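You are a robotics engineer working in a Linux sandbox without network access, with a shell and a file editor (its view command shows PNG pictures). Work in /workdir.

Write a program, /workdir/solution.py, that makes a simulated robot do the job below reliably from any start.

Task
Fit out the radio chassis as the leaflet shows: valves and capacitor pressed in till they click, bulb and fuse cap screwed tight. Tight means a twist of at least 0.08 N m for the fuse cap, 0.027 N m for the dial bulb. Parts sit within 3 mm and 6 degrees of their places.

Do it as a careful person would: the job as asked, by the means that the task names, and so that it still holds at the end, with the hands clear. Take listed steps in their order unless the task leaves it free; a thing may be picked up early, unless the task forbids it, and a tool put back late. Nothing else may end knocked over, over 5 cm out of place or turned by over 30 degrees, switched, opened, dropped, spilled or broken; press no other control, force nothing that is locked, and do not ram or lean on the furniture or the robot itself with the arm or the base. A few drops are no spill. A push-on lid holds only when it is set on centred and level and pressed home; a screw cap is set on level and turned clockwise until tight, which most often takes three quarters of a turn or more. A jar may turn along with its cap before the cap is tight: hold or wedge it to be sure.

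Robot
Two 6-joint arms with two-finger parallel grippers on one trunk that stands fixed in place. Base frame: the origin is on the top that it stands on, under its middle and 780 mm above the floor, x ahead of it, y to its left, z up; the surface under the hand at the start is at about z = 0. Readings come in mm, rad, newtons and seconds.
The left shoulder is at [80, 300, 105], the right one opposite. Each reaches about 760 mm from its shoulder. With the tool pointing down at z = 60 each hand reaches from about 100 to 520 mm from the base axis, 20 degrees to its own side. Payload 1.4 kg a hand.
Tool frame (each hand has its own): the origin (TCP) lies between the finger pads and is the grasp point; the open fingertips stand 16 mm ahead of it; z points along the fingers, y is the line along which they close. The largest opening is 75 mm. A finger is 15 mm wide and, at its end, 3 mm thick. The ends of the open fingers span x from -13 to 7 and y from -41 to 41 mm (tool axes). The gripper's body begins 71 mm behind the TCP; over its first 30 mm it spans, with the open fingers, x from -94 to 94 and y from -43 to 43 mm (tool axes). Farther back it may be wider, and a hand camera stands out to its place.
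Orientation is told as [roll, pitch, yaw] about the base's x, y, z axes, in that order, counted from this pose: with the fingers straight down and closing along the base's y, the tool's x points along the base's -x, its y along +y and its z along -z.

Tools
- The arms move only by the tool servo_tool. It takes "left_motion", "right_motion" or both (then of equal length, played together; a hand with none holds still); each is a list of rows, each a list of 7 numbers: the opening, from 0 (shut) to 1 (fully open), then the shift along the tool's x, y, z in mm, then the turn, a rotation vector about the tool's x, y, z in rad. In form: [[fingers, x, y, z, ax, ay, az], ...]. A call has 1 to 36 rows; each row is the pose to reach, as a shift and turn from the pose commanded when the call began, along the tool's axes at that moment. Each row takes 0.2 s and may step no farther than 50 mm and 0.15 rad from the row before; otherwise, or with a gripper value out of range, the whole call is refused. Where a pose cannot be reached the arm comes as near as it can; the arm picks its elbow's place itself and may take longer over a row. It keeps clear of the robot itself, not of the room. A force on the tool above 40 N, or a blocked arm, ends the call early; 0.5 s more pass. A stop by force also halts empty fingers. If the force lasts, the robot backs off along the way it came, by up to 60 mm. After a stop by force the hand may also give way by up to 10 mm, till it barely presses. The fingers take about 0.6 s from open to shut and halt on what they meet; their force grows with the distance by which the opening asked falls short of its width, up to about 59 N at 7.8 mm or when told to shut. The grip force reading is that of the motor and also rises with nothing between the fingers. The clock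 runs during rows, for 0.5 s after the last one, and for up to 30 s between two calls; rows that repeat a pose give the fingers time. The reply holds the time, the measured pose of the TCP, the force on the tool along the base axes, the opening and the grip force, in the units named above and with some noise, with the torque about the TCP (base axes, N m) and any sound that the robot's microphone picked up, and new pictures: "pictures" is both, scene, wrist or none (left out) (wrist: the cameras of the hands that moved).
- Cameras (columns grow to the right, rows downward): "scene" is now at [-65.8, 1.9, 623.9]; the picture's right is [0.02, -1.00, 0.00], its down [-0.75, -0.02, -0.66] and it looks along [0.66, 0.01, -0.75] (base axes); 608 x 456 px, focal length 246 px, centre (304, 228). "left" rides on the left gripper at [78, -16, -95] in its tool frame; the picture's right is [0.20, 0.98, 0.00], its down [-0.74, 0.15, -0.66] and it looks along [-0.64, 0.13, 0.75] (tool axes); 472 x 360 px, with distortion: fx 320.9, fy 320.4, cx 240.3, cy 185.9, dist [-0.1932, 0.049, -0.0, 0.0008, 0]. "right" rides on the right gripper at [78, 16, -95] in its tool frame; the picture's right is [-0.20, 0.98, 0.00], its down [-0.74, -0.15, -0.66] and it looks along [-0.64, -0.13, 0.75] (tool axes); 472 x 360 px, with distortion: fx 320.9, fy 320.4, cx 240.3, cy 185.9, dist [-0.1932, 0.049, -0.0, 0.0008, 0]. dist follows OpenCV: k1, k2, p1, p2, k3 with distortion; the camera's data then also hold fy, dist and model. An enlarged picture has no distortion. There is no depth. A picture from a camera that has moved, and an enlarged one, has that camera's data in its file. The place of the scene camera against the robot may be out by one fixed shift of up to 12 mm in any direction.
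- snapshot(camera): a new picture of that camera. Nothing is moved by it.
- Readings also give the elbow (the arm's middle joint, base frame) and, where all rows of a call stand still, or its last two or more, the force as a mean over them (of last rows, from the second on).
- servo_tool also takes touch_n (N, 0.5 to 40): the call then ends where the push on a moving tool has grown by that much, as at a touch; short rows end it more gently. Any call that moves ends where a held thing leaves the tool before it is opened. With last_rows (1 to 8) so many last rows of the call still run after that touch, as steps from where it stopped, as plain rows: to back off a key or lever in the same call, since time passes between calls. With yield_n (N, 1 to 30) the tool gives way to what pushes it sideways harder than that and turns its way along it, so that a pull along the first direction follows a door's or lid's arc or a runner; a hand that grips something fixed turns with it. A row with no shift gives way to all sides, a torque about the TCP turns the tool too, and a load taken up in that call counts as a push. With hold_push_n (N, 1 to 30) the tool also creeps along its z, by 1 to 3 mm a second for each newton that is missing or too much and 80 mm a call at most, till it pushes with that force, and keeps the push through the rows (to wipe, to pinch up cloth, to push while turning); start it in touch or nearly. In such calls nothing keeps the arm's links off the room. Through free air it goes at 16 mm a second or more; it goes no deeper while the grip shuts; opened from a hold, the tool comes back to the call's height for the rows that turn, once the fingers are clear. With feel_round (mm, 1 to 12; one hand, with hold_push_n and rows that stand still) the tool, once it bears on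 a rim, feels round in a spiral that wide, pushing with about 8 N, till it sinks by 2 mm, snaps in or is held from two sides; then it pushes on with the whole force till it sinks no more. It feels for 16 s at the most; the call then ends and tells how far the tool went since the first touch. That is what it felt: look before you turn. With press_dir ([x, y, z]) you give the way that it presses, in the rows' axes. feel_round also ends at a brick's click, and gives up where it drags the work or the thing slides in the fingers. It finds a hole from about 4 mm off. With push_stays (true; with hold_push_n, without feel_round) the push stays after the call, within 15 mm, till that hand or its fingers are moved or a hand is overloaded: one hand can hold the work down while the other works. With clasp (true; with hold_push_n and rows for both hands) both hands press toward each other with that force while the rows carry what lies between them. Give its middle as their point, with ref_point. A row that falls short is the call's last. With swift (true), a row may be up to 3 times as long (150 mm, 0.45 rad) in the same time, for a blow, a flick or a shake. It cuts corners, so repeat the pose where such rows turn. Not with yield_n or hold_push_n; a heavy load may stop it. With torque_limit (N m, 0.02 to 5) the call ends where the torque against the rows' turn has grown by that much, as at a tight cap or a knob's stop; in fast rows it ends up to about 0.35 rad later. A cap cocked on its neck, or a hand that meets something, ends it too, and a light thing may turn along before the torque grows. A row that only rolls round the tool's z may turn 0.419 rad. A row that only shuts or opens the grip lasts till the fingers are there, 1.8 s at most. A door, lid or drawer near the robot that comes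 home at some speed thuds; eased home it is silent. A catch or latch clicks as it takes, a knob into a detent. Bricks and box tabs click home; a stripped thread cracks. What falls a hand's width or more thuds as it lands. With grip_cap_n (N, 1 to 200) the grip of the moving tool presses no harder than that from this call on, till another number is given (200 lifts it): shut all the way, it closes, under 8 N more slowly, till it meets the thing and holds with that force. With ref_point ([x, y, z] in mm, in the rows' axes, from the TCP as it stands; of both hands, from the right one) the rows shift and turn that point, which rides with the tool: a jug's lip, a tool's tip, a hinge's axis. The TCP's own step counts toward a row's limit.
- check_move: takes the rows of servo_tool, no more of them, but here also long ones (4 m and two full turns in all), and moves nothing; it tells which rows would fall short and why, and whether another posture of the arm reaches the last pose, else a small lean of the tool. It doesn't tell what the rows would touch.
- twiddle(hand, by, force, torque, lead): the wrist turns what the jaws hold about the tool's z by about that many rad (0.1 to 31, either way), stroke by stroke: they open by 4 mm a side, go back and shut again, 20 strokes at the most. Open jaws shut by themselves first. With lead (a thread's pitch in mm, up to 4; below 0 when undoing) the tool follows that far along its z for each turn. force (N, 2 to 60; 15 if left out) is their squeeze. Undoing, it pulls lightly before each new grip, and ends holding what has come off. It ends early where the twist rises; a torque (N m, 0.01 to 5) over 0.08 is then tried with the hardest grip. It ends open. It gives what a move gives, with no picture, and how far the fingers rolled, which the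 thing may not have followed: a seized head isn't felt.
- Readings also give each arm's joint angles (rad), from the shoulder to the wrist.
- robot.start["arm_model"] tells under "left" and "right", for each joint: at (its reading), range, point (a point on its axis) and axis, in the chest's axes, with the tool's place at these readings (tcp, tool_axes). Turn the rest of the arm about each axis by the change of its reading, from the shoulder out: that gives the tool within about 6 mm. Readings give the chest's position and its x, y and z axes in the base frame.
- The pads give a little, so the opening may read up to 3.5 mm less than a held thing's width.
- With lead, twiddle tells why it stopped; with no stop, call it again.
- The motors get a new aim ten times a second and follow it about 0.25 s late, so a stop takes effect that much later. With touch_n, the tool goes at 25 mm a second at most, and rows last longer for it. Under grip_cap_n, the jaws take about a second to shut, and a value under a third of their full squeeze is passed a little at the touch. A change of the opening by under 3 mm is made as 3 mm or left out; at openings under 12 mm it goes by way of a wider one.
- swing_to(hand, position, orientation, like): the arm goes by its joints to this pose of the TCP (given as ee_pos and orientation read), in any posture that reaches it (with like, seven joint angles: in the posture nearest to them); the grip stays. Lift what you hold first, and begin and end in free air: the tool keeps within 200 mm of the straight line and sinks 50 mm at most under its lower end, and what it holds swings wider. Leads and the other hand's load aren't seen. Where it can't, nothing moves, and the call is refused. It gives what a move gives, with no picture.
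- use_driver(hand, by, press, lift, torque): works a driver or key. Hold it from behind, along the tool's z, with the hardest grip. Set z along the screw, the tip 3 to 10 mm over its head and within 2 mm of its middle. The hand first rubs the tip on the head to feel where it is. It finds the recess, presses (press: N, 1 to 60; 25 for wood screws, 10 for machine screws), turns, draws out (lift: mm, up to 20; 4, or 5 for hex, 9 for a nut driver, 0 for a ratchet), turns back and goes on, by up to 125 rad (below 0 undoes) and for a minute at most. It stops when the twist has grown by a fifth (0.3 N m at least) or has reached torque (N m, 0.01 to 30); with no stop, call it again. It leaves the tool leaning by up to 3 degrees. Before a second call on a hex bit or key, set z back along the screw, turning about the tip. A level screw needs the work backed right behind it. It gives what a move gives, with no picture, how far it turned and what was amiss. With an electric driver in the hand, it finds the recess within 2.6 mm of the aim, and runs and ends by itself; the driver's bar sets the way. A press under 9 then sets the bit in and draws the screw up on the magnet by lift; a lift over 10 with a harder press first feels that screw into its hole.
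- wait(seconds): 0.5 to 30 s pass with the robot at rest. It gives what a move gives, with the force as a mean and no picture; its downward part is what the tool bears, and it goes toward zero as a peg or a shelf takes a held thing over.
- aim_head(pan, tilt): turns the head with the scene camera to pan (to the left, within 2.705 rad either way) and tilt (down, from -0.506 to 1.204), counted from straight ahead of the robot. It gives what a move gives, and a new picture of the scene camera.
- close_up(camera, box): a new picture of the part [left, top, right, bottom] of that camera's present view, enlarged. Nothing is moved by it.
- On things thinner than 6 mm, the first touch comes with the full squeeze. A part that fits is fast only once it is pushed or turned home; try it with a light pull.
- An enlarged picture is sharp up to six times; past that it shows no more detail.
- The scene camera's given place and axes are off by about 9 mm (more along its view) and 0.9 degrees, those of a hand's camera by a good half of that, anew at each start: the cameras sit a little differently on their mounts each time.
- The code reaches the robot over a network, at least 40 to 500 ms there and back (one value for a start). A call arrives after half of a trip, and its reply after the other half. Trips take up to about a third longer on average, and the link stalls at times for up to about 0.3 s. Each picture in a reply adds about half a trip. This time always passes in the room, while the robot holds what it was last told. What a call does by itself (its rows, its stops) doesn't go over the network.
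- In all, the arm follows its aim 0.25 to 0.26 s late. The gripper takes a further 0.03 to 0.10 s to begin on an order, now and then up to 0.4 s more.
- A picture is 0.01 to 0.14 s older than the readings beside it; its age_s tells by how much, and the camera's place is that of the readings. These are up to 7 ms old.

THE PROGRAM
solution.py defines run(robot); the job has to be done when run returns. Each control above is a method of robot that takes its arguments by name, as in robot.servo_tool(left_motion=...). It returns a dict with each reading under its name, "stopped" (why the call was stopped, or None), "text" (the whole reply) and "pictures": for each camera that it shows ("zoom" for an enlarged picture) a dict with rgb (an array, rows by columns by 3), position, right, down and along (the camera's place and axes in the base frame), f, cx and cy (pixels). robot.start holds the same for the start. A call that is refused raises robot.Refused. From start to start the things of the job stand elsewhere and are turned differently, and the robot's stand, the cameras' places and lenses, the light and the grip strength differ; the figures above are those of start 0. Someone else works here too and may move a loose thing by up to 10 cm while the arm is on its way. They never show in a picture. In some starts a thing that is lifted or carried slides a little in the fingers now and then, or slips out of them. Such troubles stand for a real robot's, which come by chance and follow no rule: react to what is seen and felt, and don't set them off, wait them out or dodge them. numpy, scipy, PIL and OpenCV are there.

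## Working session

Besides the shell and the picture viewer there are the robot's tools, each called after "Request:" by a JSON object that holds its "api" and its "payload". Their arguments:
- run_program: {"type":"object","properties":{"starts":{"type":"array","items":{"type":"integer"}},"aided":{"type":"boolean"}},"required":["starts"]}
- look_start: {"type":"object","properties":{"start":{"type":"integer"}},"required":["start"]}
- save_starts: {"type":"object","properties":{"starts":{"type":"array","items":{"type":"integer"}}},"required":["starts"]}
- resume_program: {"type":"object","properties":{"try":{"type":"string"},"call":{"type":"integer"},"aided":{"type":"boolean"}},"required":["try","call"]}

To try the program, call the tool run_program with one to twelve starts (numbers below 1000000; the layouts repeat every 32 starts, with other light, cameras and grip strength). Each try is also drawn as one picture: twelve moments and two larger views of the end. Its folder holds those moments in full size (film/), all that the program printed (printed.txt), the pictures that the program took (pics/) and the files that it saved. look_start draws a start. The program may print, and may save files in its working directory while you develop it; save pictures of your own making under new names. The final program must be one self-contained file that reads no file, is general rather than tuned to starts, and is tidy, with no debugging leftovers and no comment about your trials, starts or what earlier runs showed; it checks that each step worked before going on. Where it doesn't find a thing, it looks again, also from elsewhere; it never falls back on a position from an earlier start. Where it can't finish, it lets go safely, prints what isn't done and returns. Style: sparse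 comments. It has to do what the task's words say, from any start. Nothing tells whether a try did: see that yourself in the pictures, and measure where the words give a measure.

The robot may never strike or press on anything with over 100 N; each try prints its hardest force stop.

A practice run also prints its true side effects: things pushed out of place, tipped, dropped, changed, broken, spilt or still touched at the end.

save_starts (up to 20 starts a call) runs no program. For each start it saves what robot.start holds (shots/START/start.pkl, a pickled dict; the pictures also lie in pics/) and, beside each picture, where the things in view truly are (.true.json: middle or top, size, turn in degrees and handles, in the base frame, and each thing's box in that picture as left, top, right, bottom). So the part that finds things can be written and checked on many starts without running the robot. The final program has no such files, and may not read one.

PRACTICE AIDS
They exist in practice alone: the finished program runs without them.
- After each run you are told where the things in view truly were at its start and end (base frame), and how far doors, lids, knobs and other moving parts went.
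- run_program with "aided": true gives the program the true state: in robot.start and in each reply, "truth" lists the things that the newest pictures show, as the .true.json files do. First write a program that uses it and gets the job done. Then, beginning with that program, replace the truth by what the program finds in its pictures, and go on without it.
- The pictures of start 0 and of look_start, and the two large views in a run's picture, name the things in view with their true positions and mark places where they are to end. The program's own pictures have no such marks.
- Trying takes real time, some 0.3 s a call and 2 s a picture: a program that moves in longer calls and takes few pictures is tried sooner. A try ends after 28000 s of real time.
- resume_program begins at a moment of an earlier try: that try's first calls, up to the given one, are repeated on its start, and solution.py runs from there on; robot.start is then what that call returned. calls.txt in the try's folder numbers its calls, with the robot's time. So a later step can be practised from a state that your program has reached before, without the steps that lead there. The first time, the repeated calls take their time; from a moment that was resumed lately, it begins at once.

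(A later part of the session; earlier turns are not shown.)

```bash
cd /workdir; cat src/job.py
```

```text
# ---------------------------------------------------------------- the job

STEPS = [(BULB, 'bulb'), (FUSE, 'fuse'), (CAP, 'fuse'), (LARGE, 'large valve'), (CAPACITOR, 'capacitor'), (RED, 'red valve')]
STEPS += [(kind, socket) for kind in (SMALL, CAN) for socket in ('left', 'middle', 'right')]
STEPS += [(COPPER, 'copper coil'), (SILVER, 'silver coil')]
CLICKING = [LARGE, CAPACITOR, RED, SMALL]
# the foot's height when set on the thread and when tight, and the squeeze and twist to screw with
THREADS = {BULB: (5.5, -0.5, 22, 0.06), CAP: (16.5, 10.5, 30, 0.16)}
PITCH = 2.0
# how a part may sit in the fingers, and how it may slide there, in the tool's axes
PLAY, SLIDE = np.array([1.5, 0.8, 1.5, 0.012, 0.03, 0.012]), np.array([6, 0.3, 6, 0.005, 0.15, 0.005])
# how a part may stand in its socket, and how it may be off when sunk too little or when knocked
SEATED, RAISED, KNOCKED = [0.7, 0.7, 3, 0.02, 0.02, 0.02], [0.5, 0.5, 5, 0.02, 0.02, 0.01], [6, 6, 5, 0.25, 0.25, 0.1]


class Seat:
    """Where a part is to end."""

    def __init__(self, kind, name):
        self.kind, self.name, self.effort, self.drift = kind, name, 0, np.zeros(3)
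        self.T = shift([*SOCKETS[name][:2], PLATE + 0.7])
        self.mouth = SOCKETS[name][4] - 0.7
        self.rest, self.home = THREADS.get(kind, (0, 0))[:2]

    def at(self, height):
        return shift(height * UP) @ self.T

    def offset(self, T):
        return T[:3, 3] - self.T[:3, 3]

    def holds(self, T):
        return alike(self.kind, T, self.at(self.home), 2.6, 0.09)

    def takes(self, T):
        """Whether a part that stands so can be pressed or screwed home."""
        return alike(self.kind, T, self.at(self.home + 3), 5.5, 0.15)

    def wedges(self, T):
        """Whether a part that stands so would take the chassis along if it were lifted."""
        return self.kind is FUSE or (self.kind in THREADS and self.offset(T)[2] < self.rest - 2)


class Hands(Bench):
    """Taking parts up, measuring them in the fingers and setting them down."""

    def confirm(self, arm, part):
        """Looks at the part from close by, and tells whether it is as it was thought to be."""
        kind, before, cover = part.kind, part.T, self.cover(part)
        view = arm.look_at(kind.frame(before, 10))
        if share_seen(kind, before, view, cover) < 0.4:
            self.note('hidden', kind.name)
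            return True
        spread = leeway(kind, before) + [0, 0, 2.5 if floor_at(*before[:2, 3]) == PLATE else 0.7, 0.005, 0.005, 0]
        fit = refind(kind, before, view, spread, spread * [2, 2, 1, 1, 1, 1], cover)
        if not kind.spot and kind is not FUSE:
            other = refind(kind, flipped(kind, fit.T), view, spread, spread * [2, 2, 1, 1, 1, 1], cover)
            self.note('flip', other.evidence - fit.evidence)
            fit = other if other.evidence > fit.evidence + 0.04 * fit.count else fit
        self.note('confirm', kind.name, fit.score, fit.count, 'moved', ((fit.T - before) @ kind.middle)[:3, 3], np.degrees(angle_between(fit.T[:3, 2], before[:3, 2])), draw=(view, kind, fit.T))
        if fit.score < 0.45:
            self.parts.remove(part)
            raise Trouble('the %s is not where it was' % kind.name)
        part.T = fit.T
        if kind.spot and (T := right_way(kind, fit.T, view, cover)) is not None:
            self.note('ends', 'as thought' if alike(kind, T, fit.T, 6, 0.15) else 'TURNED OVER')
            part.T, part.ends_known = T, True
        return alike(kind, part.T, before, 6, 0.15)

    def tell_ends(self, part):
        """Looks along a lying part, to see which end is which."""
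        for arm in sorted(self.arms, key=lambda arm: -arm.side * part.middle[1]):
            for way in (220, -220):
                tool = None if part.ends_known else self.vantage(arm, part.middle, way * part.T[:3, 2] + 180 * UP)
                if tool is not None:
                    self.park(self.arms[arm.side > 0])
                    self.go(arm, tool)
                    self.confirm(arm, part)
        part.ends_known = True

    def take(self, part, move):
        arm, kind, planned = move.arm, part.kind, part.T
        width = grip_width(kind, move.hold)
        self.park(self.arms[arm.side > 0])
        arm.grip = min(1, (width + 11) / FULL)
        self.go(arm, move.pick @ shift([0, 0, -50]))
        if not self.confirm(arm, part):
            return False
        pick = part.T @ inv(planned) @ move.pick
        arm.glide(pick @ shift([0, 0, -40]), pick @ shift([0, 0, -10]))
        arm.glide(pick, step=5)
        self.note('at', arm.T[:3, 3] - pick[:3, 3], arm=arm)
        arm.open_to(0, 1, grip_cap_n=kind.squeeze)
        if not -5 < arm.opening - width < 3:
            self.note('missed', width, arm=arm)
            self.parts.remove(part)
            self.withdraw(arm, width + 11)
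            raise Trouble('the fingers missed the %s' % kind.name)
        arm.load, arm.hold, part.likeness = part, pinched(kind, inv(arm.T) @ part.T), None
        return True

    def lift(self, arm):
        x, y, z = arm.held[:3, 3]
        height = max(30, PLATE + arm.load.kind.rise - z) if floor_at(x, y) == PLATE else 30
        arm.glide(shift(height * UP) @ arm.T)

    def measure_hold(self, arm, view=None):
        """Measures how the load sits in the fingers, and tells whether it could be made out."""
        part, kind = arm.load, arm.load.kind
        if not arm.laden:
            raise Trouble('the %s has left the fingers' % kind.name)
        view = view or arm.look_at(kind.frame(arm.held, 8))
        tool = view.T @ inv(arm.lens)
        for stray, least in ((SLIDE, 0.52), (2.5 * SLIDE, 0.42)):
            fit = refind(kind, tool @ pinched(kind, arm.hold), view, PLAY, stray, self.cover(part), tool[:3, :3])
            self.note('hold', fit.score, fit.count, 'slid', (inv(tool) @ fit.T - arm.hold)[:3, 3], np.degrees(angle_between(fit.T[:3, 2], (tool @ arm.hold)[:3, 2])), arm=arm, draw=(view, kind, fit.T))
            if fit.score > least:
                arm.hold = inv(tool) @ fit.T
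                return True
        return False

    def sight(self, arm, points, free=False):
        """Measures the hand against the chassis; gives a close view of the points."""
        wide, close = arm.look(), arm.look_at(points)
        bodies, given, found = self.bodies(arm.load) + ([(arm.load.kind.block, arm.held)] if arm.load else []), wide.T, []
        for start, coarse, spread in [(given, [], (3, 0.01)), (inv(arm.nudge) @ given, [6, 4, 3], (6, 0.02))]:
            wide.T = start
            found.append((locate([wide, close], coarse + [2, 1.5, 1, 0.5], spread, bodies), wide.T))
            if found[0][0].score > 0.65:
                break
        fit, wide.T = max(found, key=lambda entry: entry[0].score)
        close.T = wide.T
        self.note('sight', fit.score, fit.count, (wide.T @ inv(arm.lens) - arm.T)[:3, 3], 'tries', len(found))
        if fit.score < 0.4:
            raise Trouble('the %s hand cannot make out the chassis' % arm.hand)
        if free and fit.score > 0.55:
            arm.add_sighting(wide, fit.information)
        tool = wide.T @ inv(arm.lens)
        arm.nudge = tool @ inv(arm.T) @ arm.nudge
        close.covers = hand_covers(tool, arm.opening)
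        return close

    def withdraw(self, arm, opening, part=None):
        """Opens the fingers and draws them straight back."""
        arm.open_to(opening, 3)
        tools = arm.T @ shift(np.outer([30, 40, 50], -UP))
        q = arm.joints_for(tools)
        clear = (arm.room(q) > 0.02) & (arm.gaps(q, opening, self.solids(part)) > 0)
        arm.glide(tools[max(0, clear.cumprod().sum() - 1)], step=10)

    def let_go(self, arm):
        part, arm.load = arm.load, None
        self.withdraw(arm, grip_width(part.kind, arm.hold) + 8, part)

    @staticmethod
    def tool_for(arm, T):
        """The tool's pose that gives its load the pose T."""
        return aligned(arm.load.kind, T, arm.held) @ inv(arm.hold)

    def bring(self, arm, plan, levels):
        """Takes the load to over the best place for it as it sits in the fingers; gives that place."""
        part = arm.load
        for _ in range(4):
            hold = arm.hold
            part.level, goal, put = plan.best_put(arm, hold, levels)
            self.go(arm, shift((30 if part.level else part.kind.rise) * UP) @ put)
            self.measure_hold(arm)
            if alike(part.kind, hold, arm.hold, 3, 0.08):
                break
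        return goal

    def set_down(self, arm, goal):
        part = arm.load
        arm.glide(self.tool_for(arm, shift(12 * UP) @ goal))
        arm.glide(self.tool_for(arm, shift(3 * UP) @ goal), step=4)
        arm.push(1.5, 5)
        self.note('down', (arm.held - goal)[:3, 3], arm.held[:3, 2], arm=arm)
        part.T = shift(((arm.held - goal) @ part.kind.middle)[:3, 3] * [1, 1, 0]) @ goal
        self.let_go(arm)
        if 0.1 < abs(goal[2, 2]) < 0.95:
            self.parts.remove(part)
            raise Trouble('the %s had to be set down at a slant' % part.kind.name)

    def free_hands(self):
        """Sets down what a hand still holds, unless it stands in its socket; forgets where a part is that has left it."""
        for arm in self.arms:
            part = arm.load
            if part and arm.laden and (part.kind is CAN or not part.socket):
                part.socket = None
                self.lift(arm)
                self.set_down(arm, self.bring(arm, Plan(self.arms, part, None, self.solids(part)), [1, 2, 3]))
                part.level = 3
            elif part or arm.grip == 0:
                if part:
                    part.T, part.level, arm.load = arm.held, 3, None
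                    if floor_at(*part.T[:2, 3]) < PLATE or part.T[2, 3] > PLATE + 20:
                        self.parts.remove(part)
                self.withdraw(arm, arm.opening + 9, part)

    def lower_loads(self):
        """Lowers what a hand still holds onto whatever is below it, and lets go."""
        for arm in self.arms:
            if arm.load:
                for _ in range(5 if arm.laden else 0):
                    arm.push(2, 25)
                self.let_go(arm)


class Job(Hands):
    def __init__(self, robot):
        super().__init__(robot)
        self.seats = [Seat(*step) for step in STEPS]
        self.setbacks = (Trouble, robot.Refused, np.linalg.LinAlgError)

    def part_in(self, seat):
        return next((part for part in self.parts if part.kind is seat.kind and part.socket == seat.name), None)

    def undone(self):
        return [seat for seat in self.seats if not (self.part_in(seat) and self.part_in(seat).home)]

    def uncovered(self):
        """The fitted parts that have no cap or can over them."""
        return list({part.socket: part for part in map(self.part_in, self.seats) if part}.values())

    def fit_out(self):
        """Takes the steps in their order, and goes back to one whose part has come loose."""
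        chores, seat = [self.survey, self.check_table], self.seats[0]
        while seat.effort < 40:
            try:
                while chores:
                    chores.pop(0)()
                if not self.undone():
                    return
                seat = self.undone()[0]
                seat.effort += 1
                if self.advance(seat):
                    self.note('DONE', seat.kind.name, seat.name)
                    chores = [self.check_table, self.inspect]
            except self.setbacks as trouble:
                self.note('TROUBLE', trouble)
                print('Setback with the %s: %s' % (seat.kind.name, trouble))
                seat.effort += 4
                chores = [self.free_hands, self.survey, self.check_table]
                if isinstance(trouble, Loosened):
                    chores.insert(1, self.doubt_clicks)
        raise Trouble('the %s does not get home' % seat.kind.name)

    def doubt_clicks(self):
        for part in self.uncovered():
            part.home &= part.kind not in CLICKING

    def inspect(self):
        """Doubts each plugged part that the scene camera does not show in its place."""
        view = self.scene(corners([-80, -165, PLATE], [80, 165, 150]))
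        locate([view], [2, 1, 0.5], (3, 0.005), self.bodies())
        for part in self.uncovered():
            if part.kind not in THREADS and share_seen(part.kind, part.T, view, self.cover(part)) > 0.4:
                fit = fit_part(part.kind, part.T, [view], SEATED, [2, 1.5, 1, 0.5], self.cover(part))
                self.note('inspect', part.kind.name, part.socket, fit.score, fit.count, ((fit.T - part.T) @ part.kind.middle)[:3, 3], angle_between(fit.T[:3, 2], part.T[:3, 2]))
                part.home &= fit.score > 0.45

    def stand_down(self):
        for chore in (self.free_hands, self.lower_loads, self.park):
            try:
                chore()
            except self.setbacks as trouble:
                print('Setback in standing down: %s' % trouble)

    def advance(self, seat):
        """Makes one carry, or one try at getting home what stands in the socket; tells whether the step is done."""
        part = self.part_in(seat)
        if part and part.kind is not FUSE:
            part.home = seat.takes(part.T) and (self.screw if part.kind in THREADS else self.press_top)(part, seat)
            if not part.home and not seat.wedges(part.T):
                self.note('NOT HOME')
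                part.socket = None
            return part.home
        for part in self.loose():
            if part.kind is seat.kind and not part.ends_known and abs(part.T[2, 2]) < 0.8:
                self.tell_ends(part)
        plan, move = self.choose(seat)
        arm, part = move.arm, plan.part
        self.note('move', part.kind.name, arm.hand, 'level', move.level, 'cost %.1f tilt %.0f' % (move.cost, np.degrees(np.arctan2(-move.hold[0, 2], -move.hold[2, 2]))), 'for', seat.name)
        if not self.take(part, move):
            return False
        if not part.socket:
            self.lift(arm)
            self.measure_hold(arm)
            goal = self.bring(arm, plan, range(move.level, 4))
            if part.level:
                self.set_down(arm, goal)
                part.level = 3 if plan.seat is None else part.level
                return False
            self.enter(arm, seat)
        part.socket = seat.name
        part.home = self.insert(arm, seat)
        return part.home

    def choose(self, seat):
        """The next carry: of a part for this seat, or of one that is in its way."""
        parts = [part for part in self.parts if part.kind is seat.kind and part.socket in (None, seat.name)]
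        if not parts:
            raise Trouble('no %s was found' % seat.kind.name)
        parts, goal = [part for part in parts if part.level < 3] or parts, seat.at(seat.rest)
        for self.clutter[0].give in (0, 6, 12):
            plans = [Plan(self.arms, part, goal, self.solids(part)) for part in parts]
            options = [(plan, move) for plan in plans if (move := plan.first_move(plan.part.level - 1))]
            if options:
                return min(options, key=lambda option: option[1].cost)
            for part in parts:
                others = [other for other in self.loose() if other is not part]
                others = sorted(others, key=lambda other: np.linalg.norm(other.middle - part.middle))[:4]
                for group in [[other] for other in others] + [others]:
                    if Plan(self.arms, part, goal, self.solids(part, *group)).first_move(2):
                        for other in group:
                            plan = Plan(self.arms, other, None, self.solids(other))
                            if move := plan.first_move(1):
                                return plan, move
        raise Trouble('the %s cannot be got at' % seat.kind.name)

    def foot_over(self, arm, seat, free=False):
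        """Measures how the load's foot stands against its seat."""
        points = np.vstack([seat.kind.frame(arm.held, 6), apply(seat.at(seat.mouth), corners([-22, -22, -8], [22, 22, 0]))])
        if not self.measure_hold(arm, self.sight(arm, points, free)):
            raise Trouble('the %s cannot be made out in the fingers' % seat.kind.name)
        self.note('FOOT', seat.offset(arm.held), arm.held[:2, 2], self.true(seat))
        return seat.offset(arm.held)

    def enter(self, arm, seat):
        """Gets the load's foot into the socket's mouth."""
        arm.clicked, seat.drift = False, np.zeros(3)
        self.foot_over(arm, seat, True)
        if seat.kind in (CAP, CAN):
            arm.glide(self.tool_for(arm, seat.at(seat.rest + seat.kind.rise - 4)), step=5)
        for _ in range(6):
            arm.glide(self.tool_for(arm, seat.at(seat.mouth + 9)), step=8)
            self.foot_over(arm, seat, True)
            arm.glide(self.tool_for(arm, seat.at(seat.mouth + 4.5)), step=3)
            arm.glide(self.tool_for(arm, seat.at(seat.mouth + 2)), step=3)
            if self.slip_over(arm, seat) if seat.kind is CAN else self.feel_in(arm, seat):
                return
            arm.glide(shift(8 * UP) @ arm.T, step=4)
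        raise Trouble('the %s does not go into its socket' % seat.kind.name)

    def slip_over(self, arm, seat):
        arm.sway(arm.held[:3, 3], seat.offset(arm.held) - seat.mouth * UP + seat.drift)
        foot = self.foot_over(arm, seat)
        seat.drift = np.clip(seat.drift + foot * [0.6, 0.6, 0], -3, 3)
        return foot[2] < seat.mouth - 1

    def feel_in(self, arm, seat):
        foot = seat.offset(arm.held) - arm.inward
        arm.push(2, 3)
        if seat.offset(arm.held)[2] < seat.mouth - 4 and self.foot_over(arm, seat)[2] < seat.mouth - 2.2:
            return True
        for width in (3, 3.5, 4.5):
            arm.stir(-foot, width, 2, 32)
            foot = self.foot_over(arm, seat)
            if foot[2] < seat.mouth - 2.2 or (seat.kind is CAP and width > 3 and np.hypot(*foot[:2]) < 2):
                return True
            if np.hypot(*foot[:2]) > 6 or arm.held[2, 2] < 0.997:
                break
        return False

    def sink(self, arm, seat):
        """Works the load down its socket."""
        if seat.kind is FUSE:
            for force in (7, 11, 15, 19, 23):
                if seat.offset(arm.held)[2] > -0.8:
                    arm.wriggle(seat.at(seat.mouth)[:3, 3], force)
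                    self.note('sink', force, seat.offset(arm.held), arm=arm)
        elif seat.kind not in THREADS:
            for force in (4, 8, 12):
                arm.stir([0, 0, 0], 2.5, force, 14)
                self.note('sink', force, seat.offset(arm.held), arm=arm)
                if self.foot_over(arm, seat)[2] < (4 if seat.kind in CLICKING else 1.5):
                    break

    def press(self, arm, forces):
        """Presses down harder and harder, till a click."""
        for force in forces:
            if not arm.clicked:
                arm.push(force, 6)
                self.note('press', force, arm=arm)

    def insert(self, arm, seat):
        """Takes the load down its socket and lets go; tells whether it is home."""
        part, kind = arm.load, seat.kind
        self.sink(arm, seat)
        height = seat.rest if kind in THREADS else max(seat.offset(arm.held)[2], 0)
        if kind in CLICKING:
            self.press(arm, (18, 24, 30))
        arm.push(1, 8)
        part.T = seat.at(0 if arm.clicked else height)
        self.let_go(arm)
        self.examine(arm, part, seat)
        return seat.holds(part.T) and (arm.clicked if kind in CLICKING else kind not in THREADS and seat.offset(part.T)[2] < 1.5)

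    def examine(self, arm, part, seat):
        """Measures how the part stands in its socket."""
        kind, T = part.kind, seat.at(seat.offset(part.T)[2])
        view = self.sight(arm, kind.frame(T, 12), True)
        fit = refind(kind, T, view, SEATED, RAISED, self.cover(part))
        if fit.score < 0.55:
            fit = refind(kind, fit.T, view, SEATED, KNOCKED, self.cover(part))
        self.note('EXAMINE', fit.score, fit.count, seat.offset(fit.T), fit.T[:2, 2], self.true(seat), draw=(view, kind, fit.T))
        if fit.score < 0.45:
            self.parts.remove(part)
            raise Trouble('the %s did not stay in its socket' % kind.name)
        part.T = fit.T

    def press_top(self, part, seat):
        """Presses the part down with the tips of shut fingers, and tells whether it is home."""
        kind, top = part.kind, seat.at(part.kind.length)
        tools = np.vstack([top @ about(2, np.arange(24) * np.pi / 12) @ about(1, -np.pi - np.radians(tilt)) @ shift([-x, 0, -TIP])
                           for tilt, x in [(0, 4), (10, 1), (20, -2), (30, -4)]])
        stations = [(shift(height * UP) @ tools, 0) for height in (0, 25)]
        costs = np.array([cost_of(arm, stations, self.solids(part)) for arm in self.arms]) + np.repeat([0.3, 0, 0.3, 0.8], 24)
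        if np.isinf(costs.min()):
            raise Trouble('the %s cannot be pressed' % kind.name)
        arm, tool = self.arms[costs.min(1).argmin()], tools[costs.min(0).argmin()]
        self.park(self.arms[arm.side > 0])
        arm.open_to(0, 1, grip_cap_n=20)
        self.go(arm, shift(25 * UP) @ tool)
        self.examine(arm, part, seat)
        if not seat.takes(part.T):
            return False
        height, arm.clicked = seat.offset(part.T)[2], False
        arm.glide(shift((height + 8) * UP) @ tool, step=5)
        arm.glide(shift((height + 2) * UP) @ tool, step=3)
        self.press(arm, (4, 18, 24, 30, 34) if kind in CLICKING else (4, 10))
        arm.push(1, 8)
        borne, part.T = np.linalg.norm((arm.T - tool)[:3, 3]) < 7, seat.at(0)
        arm.glide(shift(25 * UP) @ arm.T)
        self.examine(arm, part, seat)
        arm.open_to(20)
        return seat.holds(part.T) and (arm.clicked or borne)

    def sweep(self, part, seat):
        """The arm and the tool's poses, 5 degrees apart and clockwise, for the best stroke."""
        kind, best, left = part.kind, (np.inf,), seat.offset(part.T)[2] - seat.home
        for arm in self.arms:
            for tilt in (0, 10, 20, 30):
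                tools = seat.at(seat.offset(part.T)[2] + 0.5) @ about(2, -np.radians(np.arange(0, 360, 5))) @ inv(hold_of(kind.grips[0], tilt, 6))
                cost = cost_of(arm, [(shift(-depth * UP) @ tools, 2 * kind.radius + 9) for depth in (0, left)], self.solids(part))
                for count in (25, 19, 13, 9):
                    windows = (np.arange(72)[:, None] + np.arange(count)) % 72
                    worst = cost[windows].max(1) + 60 / count + 0.02 * tilt
                    if worst.min() < best[0]:
                        best = (worst.min(), arm, tools[windows[worst.argmin()]])
        if np.isinf(best[0]):
            raise Trouble('there is no room to turn the %s' % kind.name)
        return best[1:]

    def screw(self, part, seat):
        """Turns the part clockwise, stroke by stroke, till twice in a row the twist stops the hand."""
        kind, width = part.kind, 2 * part.kind.radius
        (arm, tools), (squeeze, twist) = self.sweep(part, seat), THREADS[kind][2:]
        self.park(self.arms[arm.side > 0])
        arm.grip = (width + 9) / FULL
        self.go(arm, tools[0] @ shift([0, 0, -35]))
        self.sight(arm, kind.frame(part.T, 15), True)
        arm.glide(tools[0], step=8)
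        turned, stops, height = 0.0, 0, seat.offset(part.T)[2]
        while stops < 2 and turned < 28:
            lower = shift(-min(PITCH * turned / (2 * np.pi), height - seat.home) * UP)
            part.T = lower @ seat.at(height)
            arm.glide(lower @ tools[0])
            arm.open_to(0, 1, grip_cap_n=squeeze)
            if abs(arm.opening - width + 1) > 3:
                break
            T = arm.T
            turns = [seat.at(-min(k, 3)) @ about(2, -np.radians(5 * k)) @ inv(seat.T) @ T for k in range(1, len(tools))]
            stopped = arm.trace(T, turns, torque_limit=twist)['stopped']
            angle = -twist_of(arm.T @ inv(T))[5]
            turned += max(angle, 0.2)
            stops = 0 if 'torque' not in (stopped or '') else stops + 1 if angle < 0.45 else 1
            self.note('stroke', np.degrees(angle), 'dz', (arm.T - T)[2, 3], self.true(seat) if stopped else '', arm=arm)
            arm.open_to(width + 9, 1)
            arm.follow(arm.joints_for(lower @ tools[np.clip(round(np.degrees(angle) / 5), 0, len(tools) - 1)::-1]), step=20)
        self.withdraw(arm, width + 9, part)
        self.examine(arm, part, seat)
        return stops == 2 and seat.holds(part.T)
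```

```bash
cd /workdir; cat src/find.py src/dev.py
```

```text
# ---------------------------------------------------------------- finding the parts

AREA = ([-280, -520], [230, 520])


def grid(lo, hi, step):
    return np.stack(np.meshgrid(*(np.arange(a, b + 1e-6, step) for a, b in zip(lo, hi)), indexing='ij'), -1).reshape(-1, len(lo))


def board_hue(views):
    """The board's colour in these views of one camera; all other colours are told against it."""
    P = grid([-110, -370, BOARD], [110, 370, BOARD], 8)
    found = []
    for view in views:
        uv = view.project(P)
        seen = view.shows(uv) & ~hidden(P, view.T[:3, 3], view.covers + FURNITURE, 3)
        found.append(view.lookup(view.hues(), uv[seen]))
    return np.median(np.vstack(found), 0)


def prepare(view, hue):
    """Sorts the pixels by colour, and notes how far the view reaches at each."""
    hues = view.hues() - hue.astype(np.float32)
    warmth, redness = hues[..., 1], hues[..., 2]
    maps = [np.min([np.minimum(hues[..., k] - lo, hi - hues[..., k]) / soft for k, ((lo, hi), soft) in
                    enumerate(zip(ranges, (0.3, 0.08, 0.08)))], 0) for ranges in COLOURS.values()]
    view.colours = np.stack([(255 * np.clip(m + 0.5, 0, 1)).astype(np.uint8) for m in maps], -1)
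    view.bare = (warmth > -0.09) & (warmth < 0.55) & (np.abs(redness + 0.15 * warmth) < 0.11) & (hues[..., 0] > -1.0)
    rays = view.rays(grid([0.5, 0.5], [view.h, view.w], 2)[:, ::-1]) * view.f / 0.55
    share = np.ones(len(rays))
    for block, T in FURNITURE:
        share = np.minimum(share, block.entry(apply(inv(T), view.T[:3, 3]), rays @ T[:3, :3], 2))
    view.depth = cv2.resize((share * view.f / 0.55).reshape(-1, (view.w + 1) // 2).astype(np.int16), (view.w, view.h),
                            interpolation=cv2.INTER_NEAREST)
    for block, T in view.covers:
        blank(view, block, T, 5)
    return view


def prepared(views):
    hue = board_hue(views)
    return [prepare(view, hue) for view in views]


def blank(view, block, T, border):
    """Takes what the body covers out of the view."""
    P = apply(inv(view.T) @ T, block.points)
    if P[:, 2].max() > 20:
        outline = [cv2.convexHull(np.round(view.pixels(np.maximum(P, [-np.inf, -np.inf, 5]))).astype(np.int32))]
        cv2.fillPoly(view.depth, outline, 0)
        cv2.polylines(view.depth, outline, True, 0, 2 * border)


class Stencil:
    """A few points of a kind's contour for each side from which it may be seen, to try many poses at once."""

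    POINTS, SPOTS = 56, 10
    made = {}

    def __init__(self, kind):
        self.kind, found = kind, []
        for rise in np.radians(np.arange(-85, 90, 10)):
            for turn in np.radians(np.arange(-37.5, 45, 15) if kind.square else [0]):
                eye = apply(kind.middle @ about(2, turn) @ about(1, -rise), [400, 0, 0])
                P, tangent = kind.contour(eye, 1.0)
                order = np.cumsum(np.linalg.norm(np.cross(tangent, unit(eye - P)), axis=1))
                chosen = np.searchsorted(order, (np.arange(self.POINTS) + 0.5) / self.POINTS * order[-1])
                found.append([P[chosen], tangent[chosen]])
        self.contours = np.array(found, np.float32)
        self.heights = (np.arange(self.SPOTS) + 0.5) / self.SPOTS * kind.length
        self.radii = np.interp(self.heights, *np.array(kind.outline).T)

    @classmethod
    def of(cls, kind):
        if kind not in cls.made:
            cls.made[kind] = cls(kind)
        return cls.made[kind]

    def tally(self, poses, view, edges):
        """For each pose, the sums of colour matches, of their weights, of edge matches and of theirs."""
        kind, T = self.kind, (inv(view.T) @ poses).astype(np.float32)
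        eye = unit(np.einsum('kij,ki->kj', T[:, :3, :3], -apply(T, kind.middle[:3, 3])))
        rise, bearing = np.arcsin(eye[:, 2]), np.arctan2(eye[:, 1], eye[:, 0])
        across = unit(np.cross(T[:, :3, 3], T[:, :3, 2]))[:, None] * (-1) ** np.arange(self.SPOTS)[:, None]
        axis = T[:, None, :3, 3] + self.heights[:, None] * T[:, None, :3, 2]
        met = self.heights + self.radii * np.tan(rise)[:, None]
        colour = kind.colours[np.searchsorted(kind.borders, met)]
        row, column, weight = self.places(view, axis + 0.4 * self.radii[:, None] * across, kind.radius)
        if 'metal' == list(COLOURS)[kind.colours[-1]]:
            # upright sides mirror the table
            weight = weight * np.where((poses[:, 2:3, 2] > 0.7) & (met < kind.length), 0.05, 1)
        inside = view.colours[row, column, colour]
        row, column, clear = self.places(view, axis + (kind.radius * (1 + 0.3 * kind.square) + 4) * across, kind.radius)
        sums = [((inside - 0.7 * clear * view.colours[row, column, colour]) * weight).mean(1) / 255, weight.mean(1)]
        if not edges:
            return sums + [0 * rise, 0 * rise]
        index, turn = np.clip(np.degrees(rise) / 10 + 9, 0, 17).astype(int), bearing
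        if kind.square:
            turn = np.round(bearing / (np.pi / 2)) * np.pi / 2
            index = 6 * index + np.clip(np.degrees(bearing - turn) / 15 + 3, 0, 5).astype(int)
        P, tangent = np.moveaxis(self.contours[index] @ np.swapaxes(T[:, :3, :3] @ about(2, turn)[:, :3, :3].astype(np.float32), 1, 2)[:, None], 1, 0)
        P = P + T[:, None, :3, 3]
        d = tangent[..., :2] * P[..., 2:] - P[..., :2] * tangent[..., 2:]
        k = np.round(np.arctan2(d[..., 0], -d[..., 1]) * 12 / np.pi).astype(int) % 12
        row, column, weight = self.places(view, P, 4)
        return sums + [(view.oriented(2)[row, column, k] * weight).mean(1) / 255, weight.mean(1)]

    @staticmethod
    def places(view, P, slack):
        uv = view.pixels(P)
        row, column = (np.clip(uv[..., k] + 0.5, 0, size - 1).astype(int) for k, size in ((1, view.h), (0, view.w)))
        return row, column, (view.shows(uv) & (P[..., 2] > 30) & (P[..., 2] < view.depth[row, column] + slack)).astype(np.float32)

    def match(self, poses, views, edges=True):
        """How well the colours and the edges agree with each pose, in 0..1, and how many views' worth show it."""
        sums, middles = np.zeros((4, len(poses))), apply(poses, self.kind.middle[:3, 3])
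        for view in views:
            P = apply(inv(view.T), middles)
            near = np.flatnonzero(view.shows(view.pixels(P), -20) & (P[:, 2] > 30) & (P[:, 2] < view.f / 0.5))
            for chunk in np.array_split(near, len(near) // 2000 + 1) if len(near) else []:
                sums[:, chunk] += self.tally(poses[chunk], view, edges)
        return (sums[0] + 0.03) / (sums[1] + 0.15), (sums[2] + 0.06) / (sums[3] + 0.3), sums[3 if edges else 1]

    def score(self, poses, views):
        colour, edge, _ = self.match(poses, views)
        return 0.35 * colour + 0.65 * edge

    def climb(self, T, views):
        """The best pose round about, and its score."""
        rng, spread = np.random.default_rng(0), leeway(self.kind, T)
        for scale in (1, 0.6, 0.35, 0.2):
            poses = displaced(self.kind, T, np.vstack([np.zeros(6), rng.normal(size=(120, 6)) * spread * scale]), np.eye(3))
            score = self.score(poses, views)
            T = poses[score.argmax()]
        return T, score.max()


def flipped(kind, T):
    return T @ kind.middle @ about(0, np.pi) @ inv(kind.middle)


def right_way(kind, T, view, bodies):
    """The pose, turned over if the spot is not at the end where it belongs; None if neither end is in plain view."""
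    (height, radius), eye = kind.spot, view.T[:3, 3]
    P, tangent, _ = circle(radius, height, 1)
    for way in (T, flipped(kind, T)):
        facing = unit(apply(inv(way), eye) - height * UP)[2] * (1 if height else -1)
        uv, ahead = (view.project(apply(way, points)) for points in (P, P + 0.1 * tangent))
        if facing > 0.33 and view.shows(uv).all() and not hidden(apply(way, P), eye, view.covers + bodies, 0.5).any():
            return way if view.edge_support(uv, ahead - uv, 3).mean() > 0.75 else flipped(kind, way)
    return None


def leeway(kind, T):
    """How a resting part may differ from a rough pose."""
    if abs(T[2, 2]) > 0.8:
        return np.array([3, 3, 0.8, 0.005, 0.005, 0.2])
    ends = apply(T, [[x, y, z] for x in (-12, 12) for y in (-12, 12) for z in (-5, kind.length + 5)])
    floors = floor_at(ends[:, 0], ends[:, 1])
    return np.array([3, 3, 1, 0.03, 0.03, 0.12] if floors.min() == floors.max() < PLATE else [3, 3, 4, 0.15, 0.15, 0.12])


def candidates(kind, views, solids, count):
    """The likeliest resting poses of a part of this kind."""
    stencil, xy = Stencil.of(kind), grid(*AREA, 4.0)
    spots = np.c_[xy, floor_at(*xy.T)]
    found = []
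    for tilt, turns in [(0, np.arange(0, 1.57, 0.26) if kind.square else [0]), (np.pi / 2, np.arange(0, 6.28, np.pi / 15))]:
        height = kind.radius if tilt else kind.length / 2
        shapes = shift(height * UP) @ about(2, np.array(turns, float)) @ about(1, tilt) @ inv(kind.middle)
        probes = [shift(spots) @ shape for shape in shapes[::8]]
        seeds = spots[np.max([stencil.match(poses, views, False)[0] for poses in probes], 0) > 0.35]
        seeds = seeds[np.min([solid.distance((seeds + height * UP).astype(np.float32)) for solid in solids], 0) > kind.radius - 7]
        if not len(seeds):
            continue
        scores = np.array([stencil.score(shift(seeds) @ shape, views) for shape in shapes])
        for _ in range(count):
            turn, k = np.unravel_index(scores.argmax(), scores.shape)
            if scores[turn, k] > 0.35:
                T = shift(seeds[k]) @ shapes[turn]
                found += [stencil.climb(way, views) for way in ([T, flipped(kind, T)] if tilt else [T])]
            scores[:, np.linalg.norm(seeds - seeds[k], axis=1) < 15] = 0
    return sorted(found, key=lambda f: -f[1])


def appraise(kind, T, views, bodies):
    """Fits a rough pose to the views that show it; gives the pose and how far above the usual it scores."""
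    stencil = Stencil.of(kind)
    views = [view for view in views if stencil.match(T[None], [view])[2][0] > 0.4]
    if not views:
        return T, -1.0
    T = fit_part(kind, T, views, leeway(kind, T), [2, 1, 0.6], bodies).T
    fits = [fit_part(kind, T, [view], np.r_[1, 1, 0.5, [0.01] * 3], [1, 0.6], bodies) for view in views]
    fine = np.average([fit.score for fit in fits], weights=[fit.count + 1 for fit in fits])
    return T, (fine + stencil.score(T[None], views)[0]) / 2 - kind.usual


def search(views, known):
    """Finds the whole kit in the views, first where the known parts were."""
    wanted, parts, bodies, solids = list(KIT), [], FURNITURE + COLLARS[-2:], list(BULK)

    def accept(part):
        parts.append(part)
        wanted.remove(part.kind)
        bodies.append((part.kind.block, part.T))
        solids.append(part.kind.solid(part.T))
        for view in views:
            blank(view, *bodies[-1], 1)

    def fits_in(kind, T):
        balls = kind.balls()
        return kind in wanted and clearance([(apply(T, balls[:, :3])[None], balls[:, 3])], solids, 0)[0] > -7.5

    def sift(pool, least):
        pool = [(kind, *appraise(kind, T, views, bodies)) for kind, T in pool]
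        while pool := [entry for entry in pool if entry[2] > -0.2 and fits_in(*entry[:2])]:
            kind, T, merit = max(pool, key=lambda entry: entry[2] + entry[0].radius * entry[0].length / 20000)
            if merit < least:
                break
            accept(Part(kind, T))
            parts[-1].merit = merit  # DEV
            pool = [(k, *appraise(k, P, views, bodies)) if np.linalg.norm((P - T)[:3, 3]) < 130 and fits_in(k, P) else (k, P, m)
                    for k, P, m in pool]

    for part in known:
        if floor_at(*part.T[:2, 3]) == PLATE:
            accept(part)
    sift([(part.kind, part.T) for part in known if part not in parts], -0.08)
    for _ in range(2):
        pool = []
        for kind in [kind for kind in KINDS if kind in wanted]:
            found = [f for f in candidates(kind, views, solids, 4 + 2 * wanted.count(kind)) if fits_in(kind, f[0])]
            pool += [(kind, T) for T, score in found[:3 + 3 * wanted.count(kind)] if score > kind.usual - 0.15]
        sift(pool, -0.13)
    return parts


class Clutter:
    """Whatever else stands on the table: the room that no view shows bare table through."""

    LO, HI, STEP = np.array([-250, -700, 2.5]), np.array([290, 650, 163]), 5.0

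    def __init__(self, views, feet):
        shape = ((self.HI - self.LO) // self.STEP + 1).astype(int)
        free, foreign = np.zeros((2, *shape), np.uint8)
        xy = grid(self.LO[:2], self.HI[:2], self.STEP)
        bare = [cv2.morphologyEx(view.bare.astype(np.uint8), cv2.MORPH_OPEN, np.ones((3, 3))) > 0 for view in views]

        def votes(view, mask, z):
            P = apply(inv(view.T), np.c_[xy, np.full(len(xy), z)])
            row, column, seen = Stencil.places(view, P, 0)
            return (mask[row, column] & (seen > 0)).reshape(shape[:2])

        _, labels, stats, _ = cv2.connectedComponentsWithStats((sum(votes(v, b, 0) for v, b in zip(views, bare)) > 1).astype(np.uint8))
        top = np.zeros(shape[:2], np.uint8)
        cv2.fillPoly(top, [cv2.convexHull(cv2.findNonZero((labels == 1 + stats[1:, 4].argmax()).astype(np.uint8)))], 1)
        for view, mask in zip(views, bare):
            ends = view.on_plane(grid([0, 0], [view.h - 1, view.w - 1], 1)[:, ::-1], 0).reshape(view.h, view.w, 3)
            cells = np.clip((ends[..., :2] - self.LO[:2]) / self.STEP + 0.5, 0, shape[:2] - 1).astype(int)
            strange = ~mask & (top[cells[..., 0], cells[..., 1]] > 0) & (view.depth >= view.depth.max())
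            for k in range(shape[2]):
                free[..., k] += votes(view, mask, self.LO[2] + k * self.STEP)
                foreign[..., k] += votes(view, strange, self.LO[2] + k * self.STEP)
        taken = (foreign > 1) & (foreign > 4 * free)
        # what is low on the board is shadow
        taken[..., :6] = np.where((floor_at(*xy.T) > 0).reshape(shape[0], -1, 1), taken[..., 2:7].all(2, keepdims=True), taken[..., :6])
        taken &= (np.linalg.norm(xy[:, None] - feet, axis=2).min(1) > 120).reshape(shape[0], -1, 1)
        taken = ndimage.binary_opening(np.logical_and.accumulate(taken, 2), np.ones((2, 2, 1)))
        self.heights = taken.sum(2) * self.STEP
        self.field = (ndimage.distance_transform_edt(~taken, self.STEP) - self.STEP / 2).astype(np.float32)
        self.give = 0.0

    def distance(self, P):
        inside = np.clip(P, self.LO, self.HI - 1)
        near = ndimage.map_coordinates(self.field, np.moveaxis((inside - self.LO) / self.STEP, -1, 0), order=1, mode='nearest')
        return near + np.linalg.norm(P - inside, axis=-1) + self.give


import resource as _rs, pickle as _pk, time as _tm, os as _os, traceback as _tb
class Spy:
    """development only: logs every call"""
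    def __init__(self, robot):
        self._r = robot; self.Refused = robot.Refused; self.start = robot.start
        self.log = [('start', {}, self._slim(robot.start), '')]; self.note = ''; self.extra = []
    def _slim(self, r):
        d = {k: v for k, v in r.items() if k != 'pictures'}
        d['pictures'] = {c: {k: v for k, v in p.items() if k != 'rgb'} for c, p in (r.get('pictures') or {}).items()}
        return d
    def __getattr__(self, name):
        f = getattr(self._r, name)
        def g(**kw):
            r = f(**kw)
            self.log.append((name, kw, self._slim(r), self.note))
            return r
        return g
    def save(self):
        _pk.dump(self.log, open('log.pkl', 'wb')); _pk.dump(self.extra, open('extra.pkl', 'wb'))
TRUE_NAMES = {'dial bulb': BULB, 'fuse cartridge': FUSE, 'blue capacitor': CAPACITOR, **{k.name: k for k in KINDS}}
def _note(self, *words, arm=None, draw=None, keep=None):
    np.set_printoptions(precision=2, suppress=True, linewidth=250)
    n = len(self.robot.log) - 1; text = ' '.join(str(round(w, 2) if isinstance(w, float) else w) for w in words)
    if arm: text += ' | F %s M %s o %.1f g %.0f %s %s' % (arm.reading('contact_force'), arm.reading('torque'), arm.opening, arm.reading('gripper_force'), (arm.reply['stopped'] or '').split('; the commanded')[0][:120], ' '.join(l for l in arm.reply['text'].splitlines() if l.startswith('heard')))
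    open('notes.txt', 'a').write('%d %s\n' % (n, text))
    if keep is not None: self.robot.extra.append((n, words[0], keep))
    if draw:
        v, kind, T = draw; im = np.clip(v.rgb, 0, 255).astype(np.uint8).copy(); P, _ = kind.contour(apply(inv(T), v.T[:3, 3]), 2)
        self.robot.extra.append((n, words[0], dict(view=v.T, kind=kind.name, T=T, tool=getattr(v, 'tool', None), parts=[(p.kind.name, p.T) for p in self.parts])))
        for u in v.project(apply(T, P)): cv2.circle(im, tuple(np.round(u).astype(int).tolist()), 0, (0, 255, 0), -1)
        cv2.imwrite('d%04d_%s.jpg' % (n, words[0].replace(' ', '_')), im[..., ::-1])
Bench.note = _note
def _true(self, seat):
    """truth of the part at this seat, from the newest reply that lists it (aided runs only)"""
    if not hasattr(self, '_cy') and self.robot.start.get('truth'): self._cy = [o['centre'][1] for o in self.robot.start['truth'] if o['name'] == 'radio chassis'][0]
    for l in self.robot.log[::-1][:2]:
        t = l[2].get('truth')
        if t:
            if not hasattr(self, '_cy'): self._cy = [o['centre'][1] for o in self.robot.start['truth'] if o['name'] == 'radio chassis'][0]
            if not l[2].get('pictures'): continue
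            c = seat.T[:3, 3] + [390.3, self._cy, seat.kind.length / 2]
            return 'true ' + ' '.join('%s %s %s' % ((np.array(o['centre']) - c).round(1), o['yaw'], o.get('tilt')) for o in t if TRUE_NAMES.get(o['name']) is seat.kind and np.hypot(*(o['centre'] - c)[:2]) < 30)
    return ''
Bench.true = _true
_advance = Job.advance
def _limited(self, seat):
    seat.n = getattr(seat, 'n', 0) + 1; seat.n0 = getattr(seat, 'n0', len(self.robot.log))
    if len(self.robot.log) - seat.n0 > int(open('/workdir/tmp/calls').read()): raise _Enough('calls')
    if _tm.time() - Job.t0 > float(open('/workdir/tmp/limit').read()): raise _Enough('time')
    self.true(seat); _save(self, 'advance'); self.robot.save()
    return _advance(self, seat)
class _Enough(Exception): pass
Job.advance = _limited
def _save(job, tag):
    parts = job.parts + [a.load for a in job.arms if a.load and a.load not in job.parts]
    st = dict(parts=[dict(vars(p), kind=p.kind.name) for p in parts], clutter=[vars(c) for c in job.clutter], cy=getattr(job, '_cy', None),
              job={k: v for k, v in vars(job).items() if k not in ('robot', 'arms', 'parts', 'clutter', 'seats', 'setbacks')},
              arms=[dict({k: v for k, v in vars(a).items() if k != 'robot'}, load=parts.index(a.load) if a.load else None, reply=job.robot._slim(a.reply)) for a in job.arms])
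    st['job']['head'] = dict(job.head, rgb=np.zeros(job.head['rgb'].shape[:2] + (0,)))
    for c in st['clutter']: c['field'] = c['field'].astype(np.float16).astype(np.float32)
    import gzip; _os.makedirs('states', exist_ok=True)
    _pk.dump(st, gzip.open('states/%04d_%s.pkl' % (len(job.robot.log) - 1, tag), 'wb', 1))
def _restore(robot, path):
    import gzip; st = _pk.load(gzip.open(path, 'rb')); job = Job.__new__(Job); vars(job).update(st['job']); job.robot = robot
    job.seats = [Seat(*step) for step in STEPS]; job.setbacks = (Trouble, robot.Refused, np.linalg.LinAlgError)
    def make(cls, d): o = cls.__new__(cls); vars(o).update(d); return o
    job.parts = [make(Part, {'home': bool(d['socket']), 'ends_known': not TRUE_NAMES[d['kind']].spot, **d, 'kind': TRUE_NAMES[d['kind']]}) for d in st['parts']]
    job.clutter = [make(Clutter, d) for d in st['clutter']]
    job.arms = [make(Arm, dict({'barred': [], 'clicked': False, **d}, robot=robot, load=None if d['load'] is None else job.parts[d['load']])) for d in st['arms']]
    return job
_insert = Job.insert
def _saving_insert(self, arm, seat):
    _save(self, 'insert'); return _insert(self, arm, seat)
Job.insert = _saving_insert
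EXPERIMENT = None
def run(robot):
    robot = Spy(robot); t0 = _tm.time(); resume = open('/workdir/tmp/resume').read().split(); Job.t0 = t0
    try:
        if resume:
            job = _restore(robot, '/workdir/runs/' + resume[0])
            if EXPERIMENT: return EXPERIMENT(job, *resume[1:])
        else:
            job = Job(robot); job.set_up()
        start = _os.getcwd().split('start')[-1].split('_')[0]; plan = dict(l.split(':') for l in open('/workdir/tmp/steps').read().split())
        if start in plan: job.seats = [job.seats[int(k)] for k in plan[start].split(',')]
        try: job.fit_out()
        except (Trouble, _Enough) as e: job.note('FAILED', e); print('FAILED', e)
        job.stand_down()
        job.note('END', 't %.0f real %.0f cpu %.0f' % (max(a.reply['time_s'] for a in job.arms), _tm.time() - t0, _tm.process_time()), 'MB', _rs.getrusage(0).ru_maxrss // 1024)
        for seat in job.undone(): print('not done', seat.kind.name, seat.name)
    except SystemExit: pass
    except Exception: open('notes.txt', 'a').write(_tb.format_exc()); print(_tb.format_exc()[-600:])
    finally: robot.save()
```

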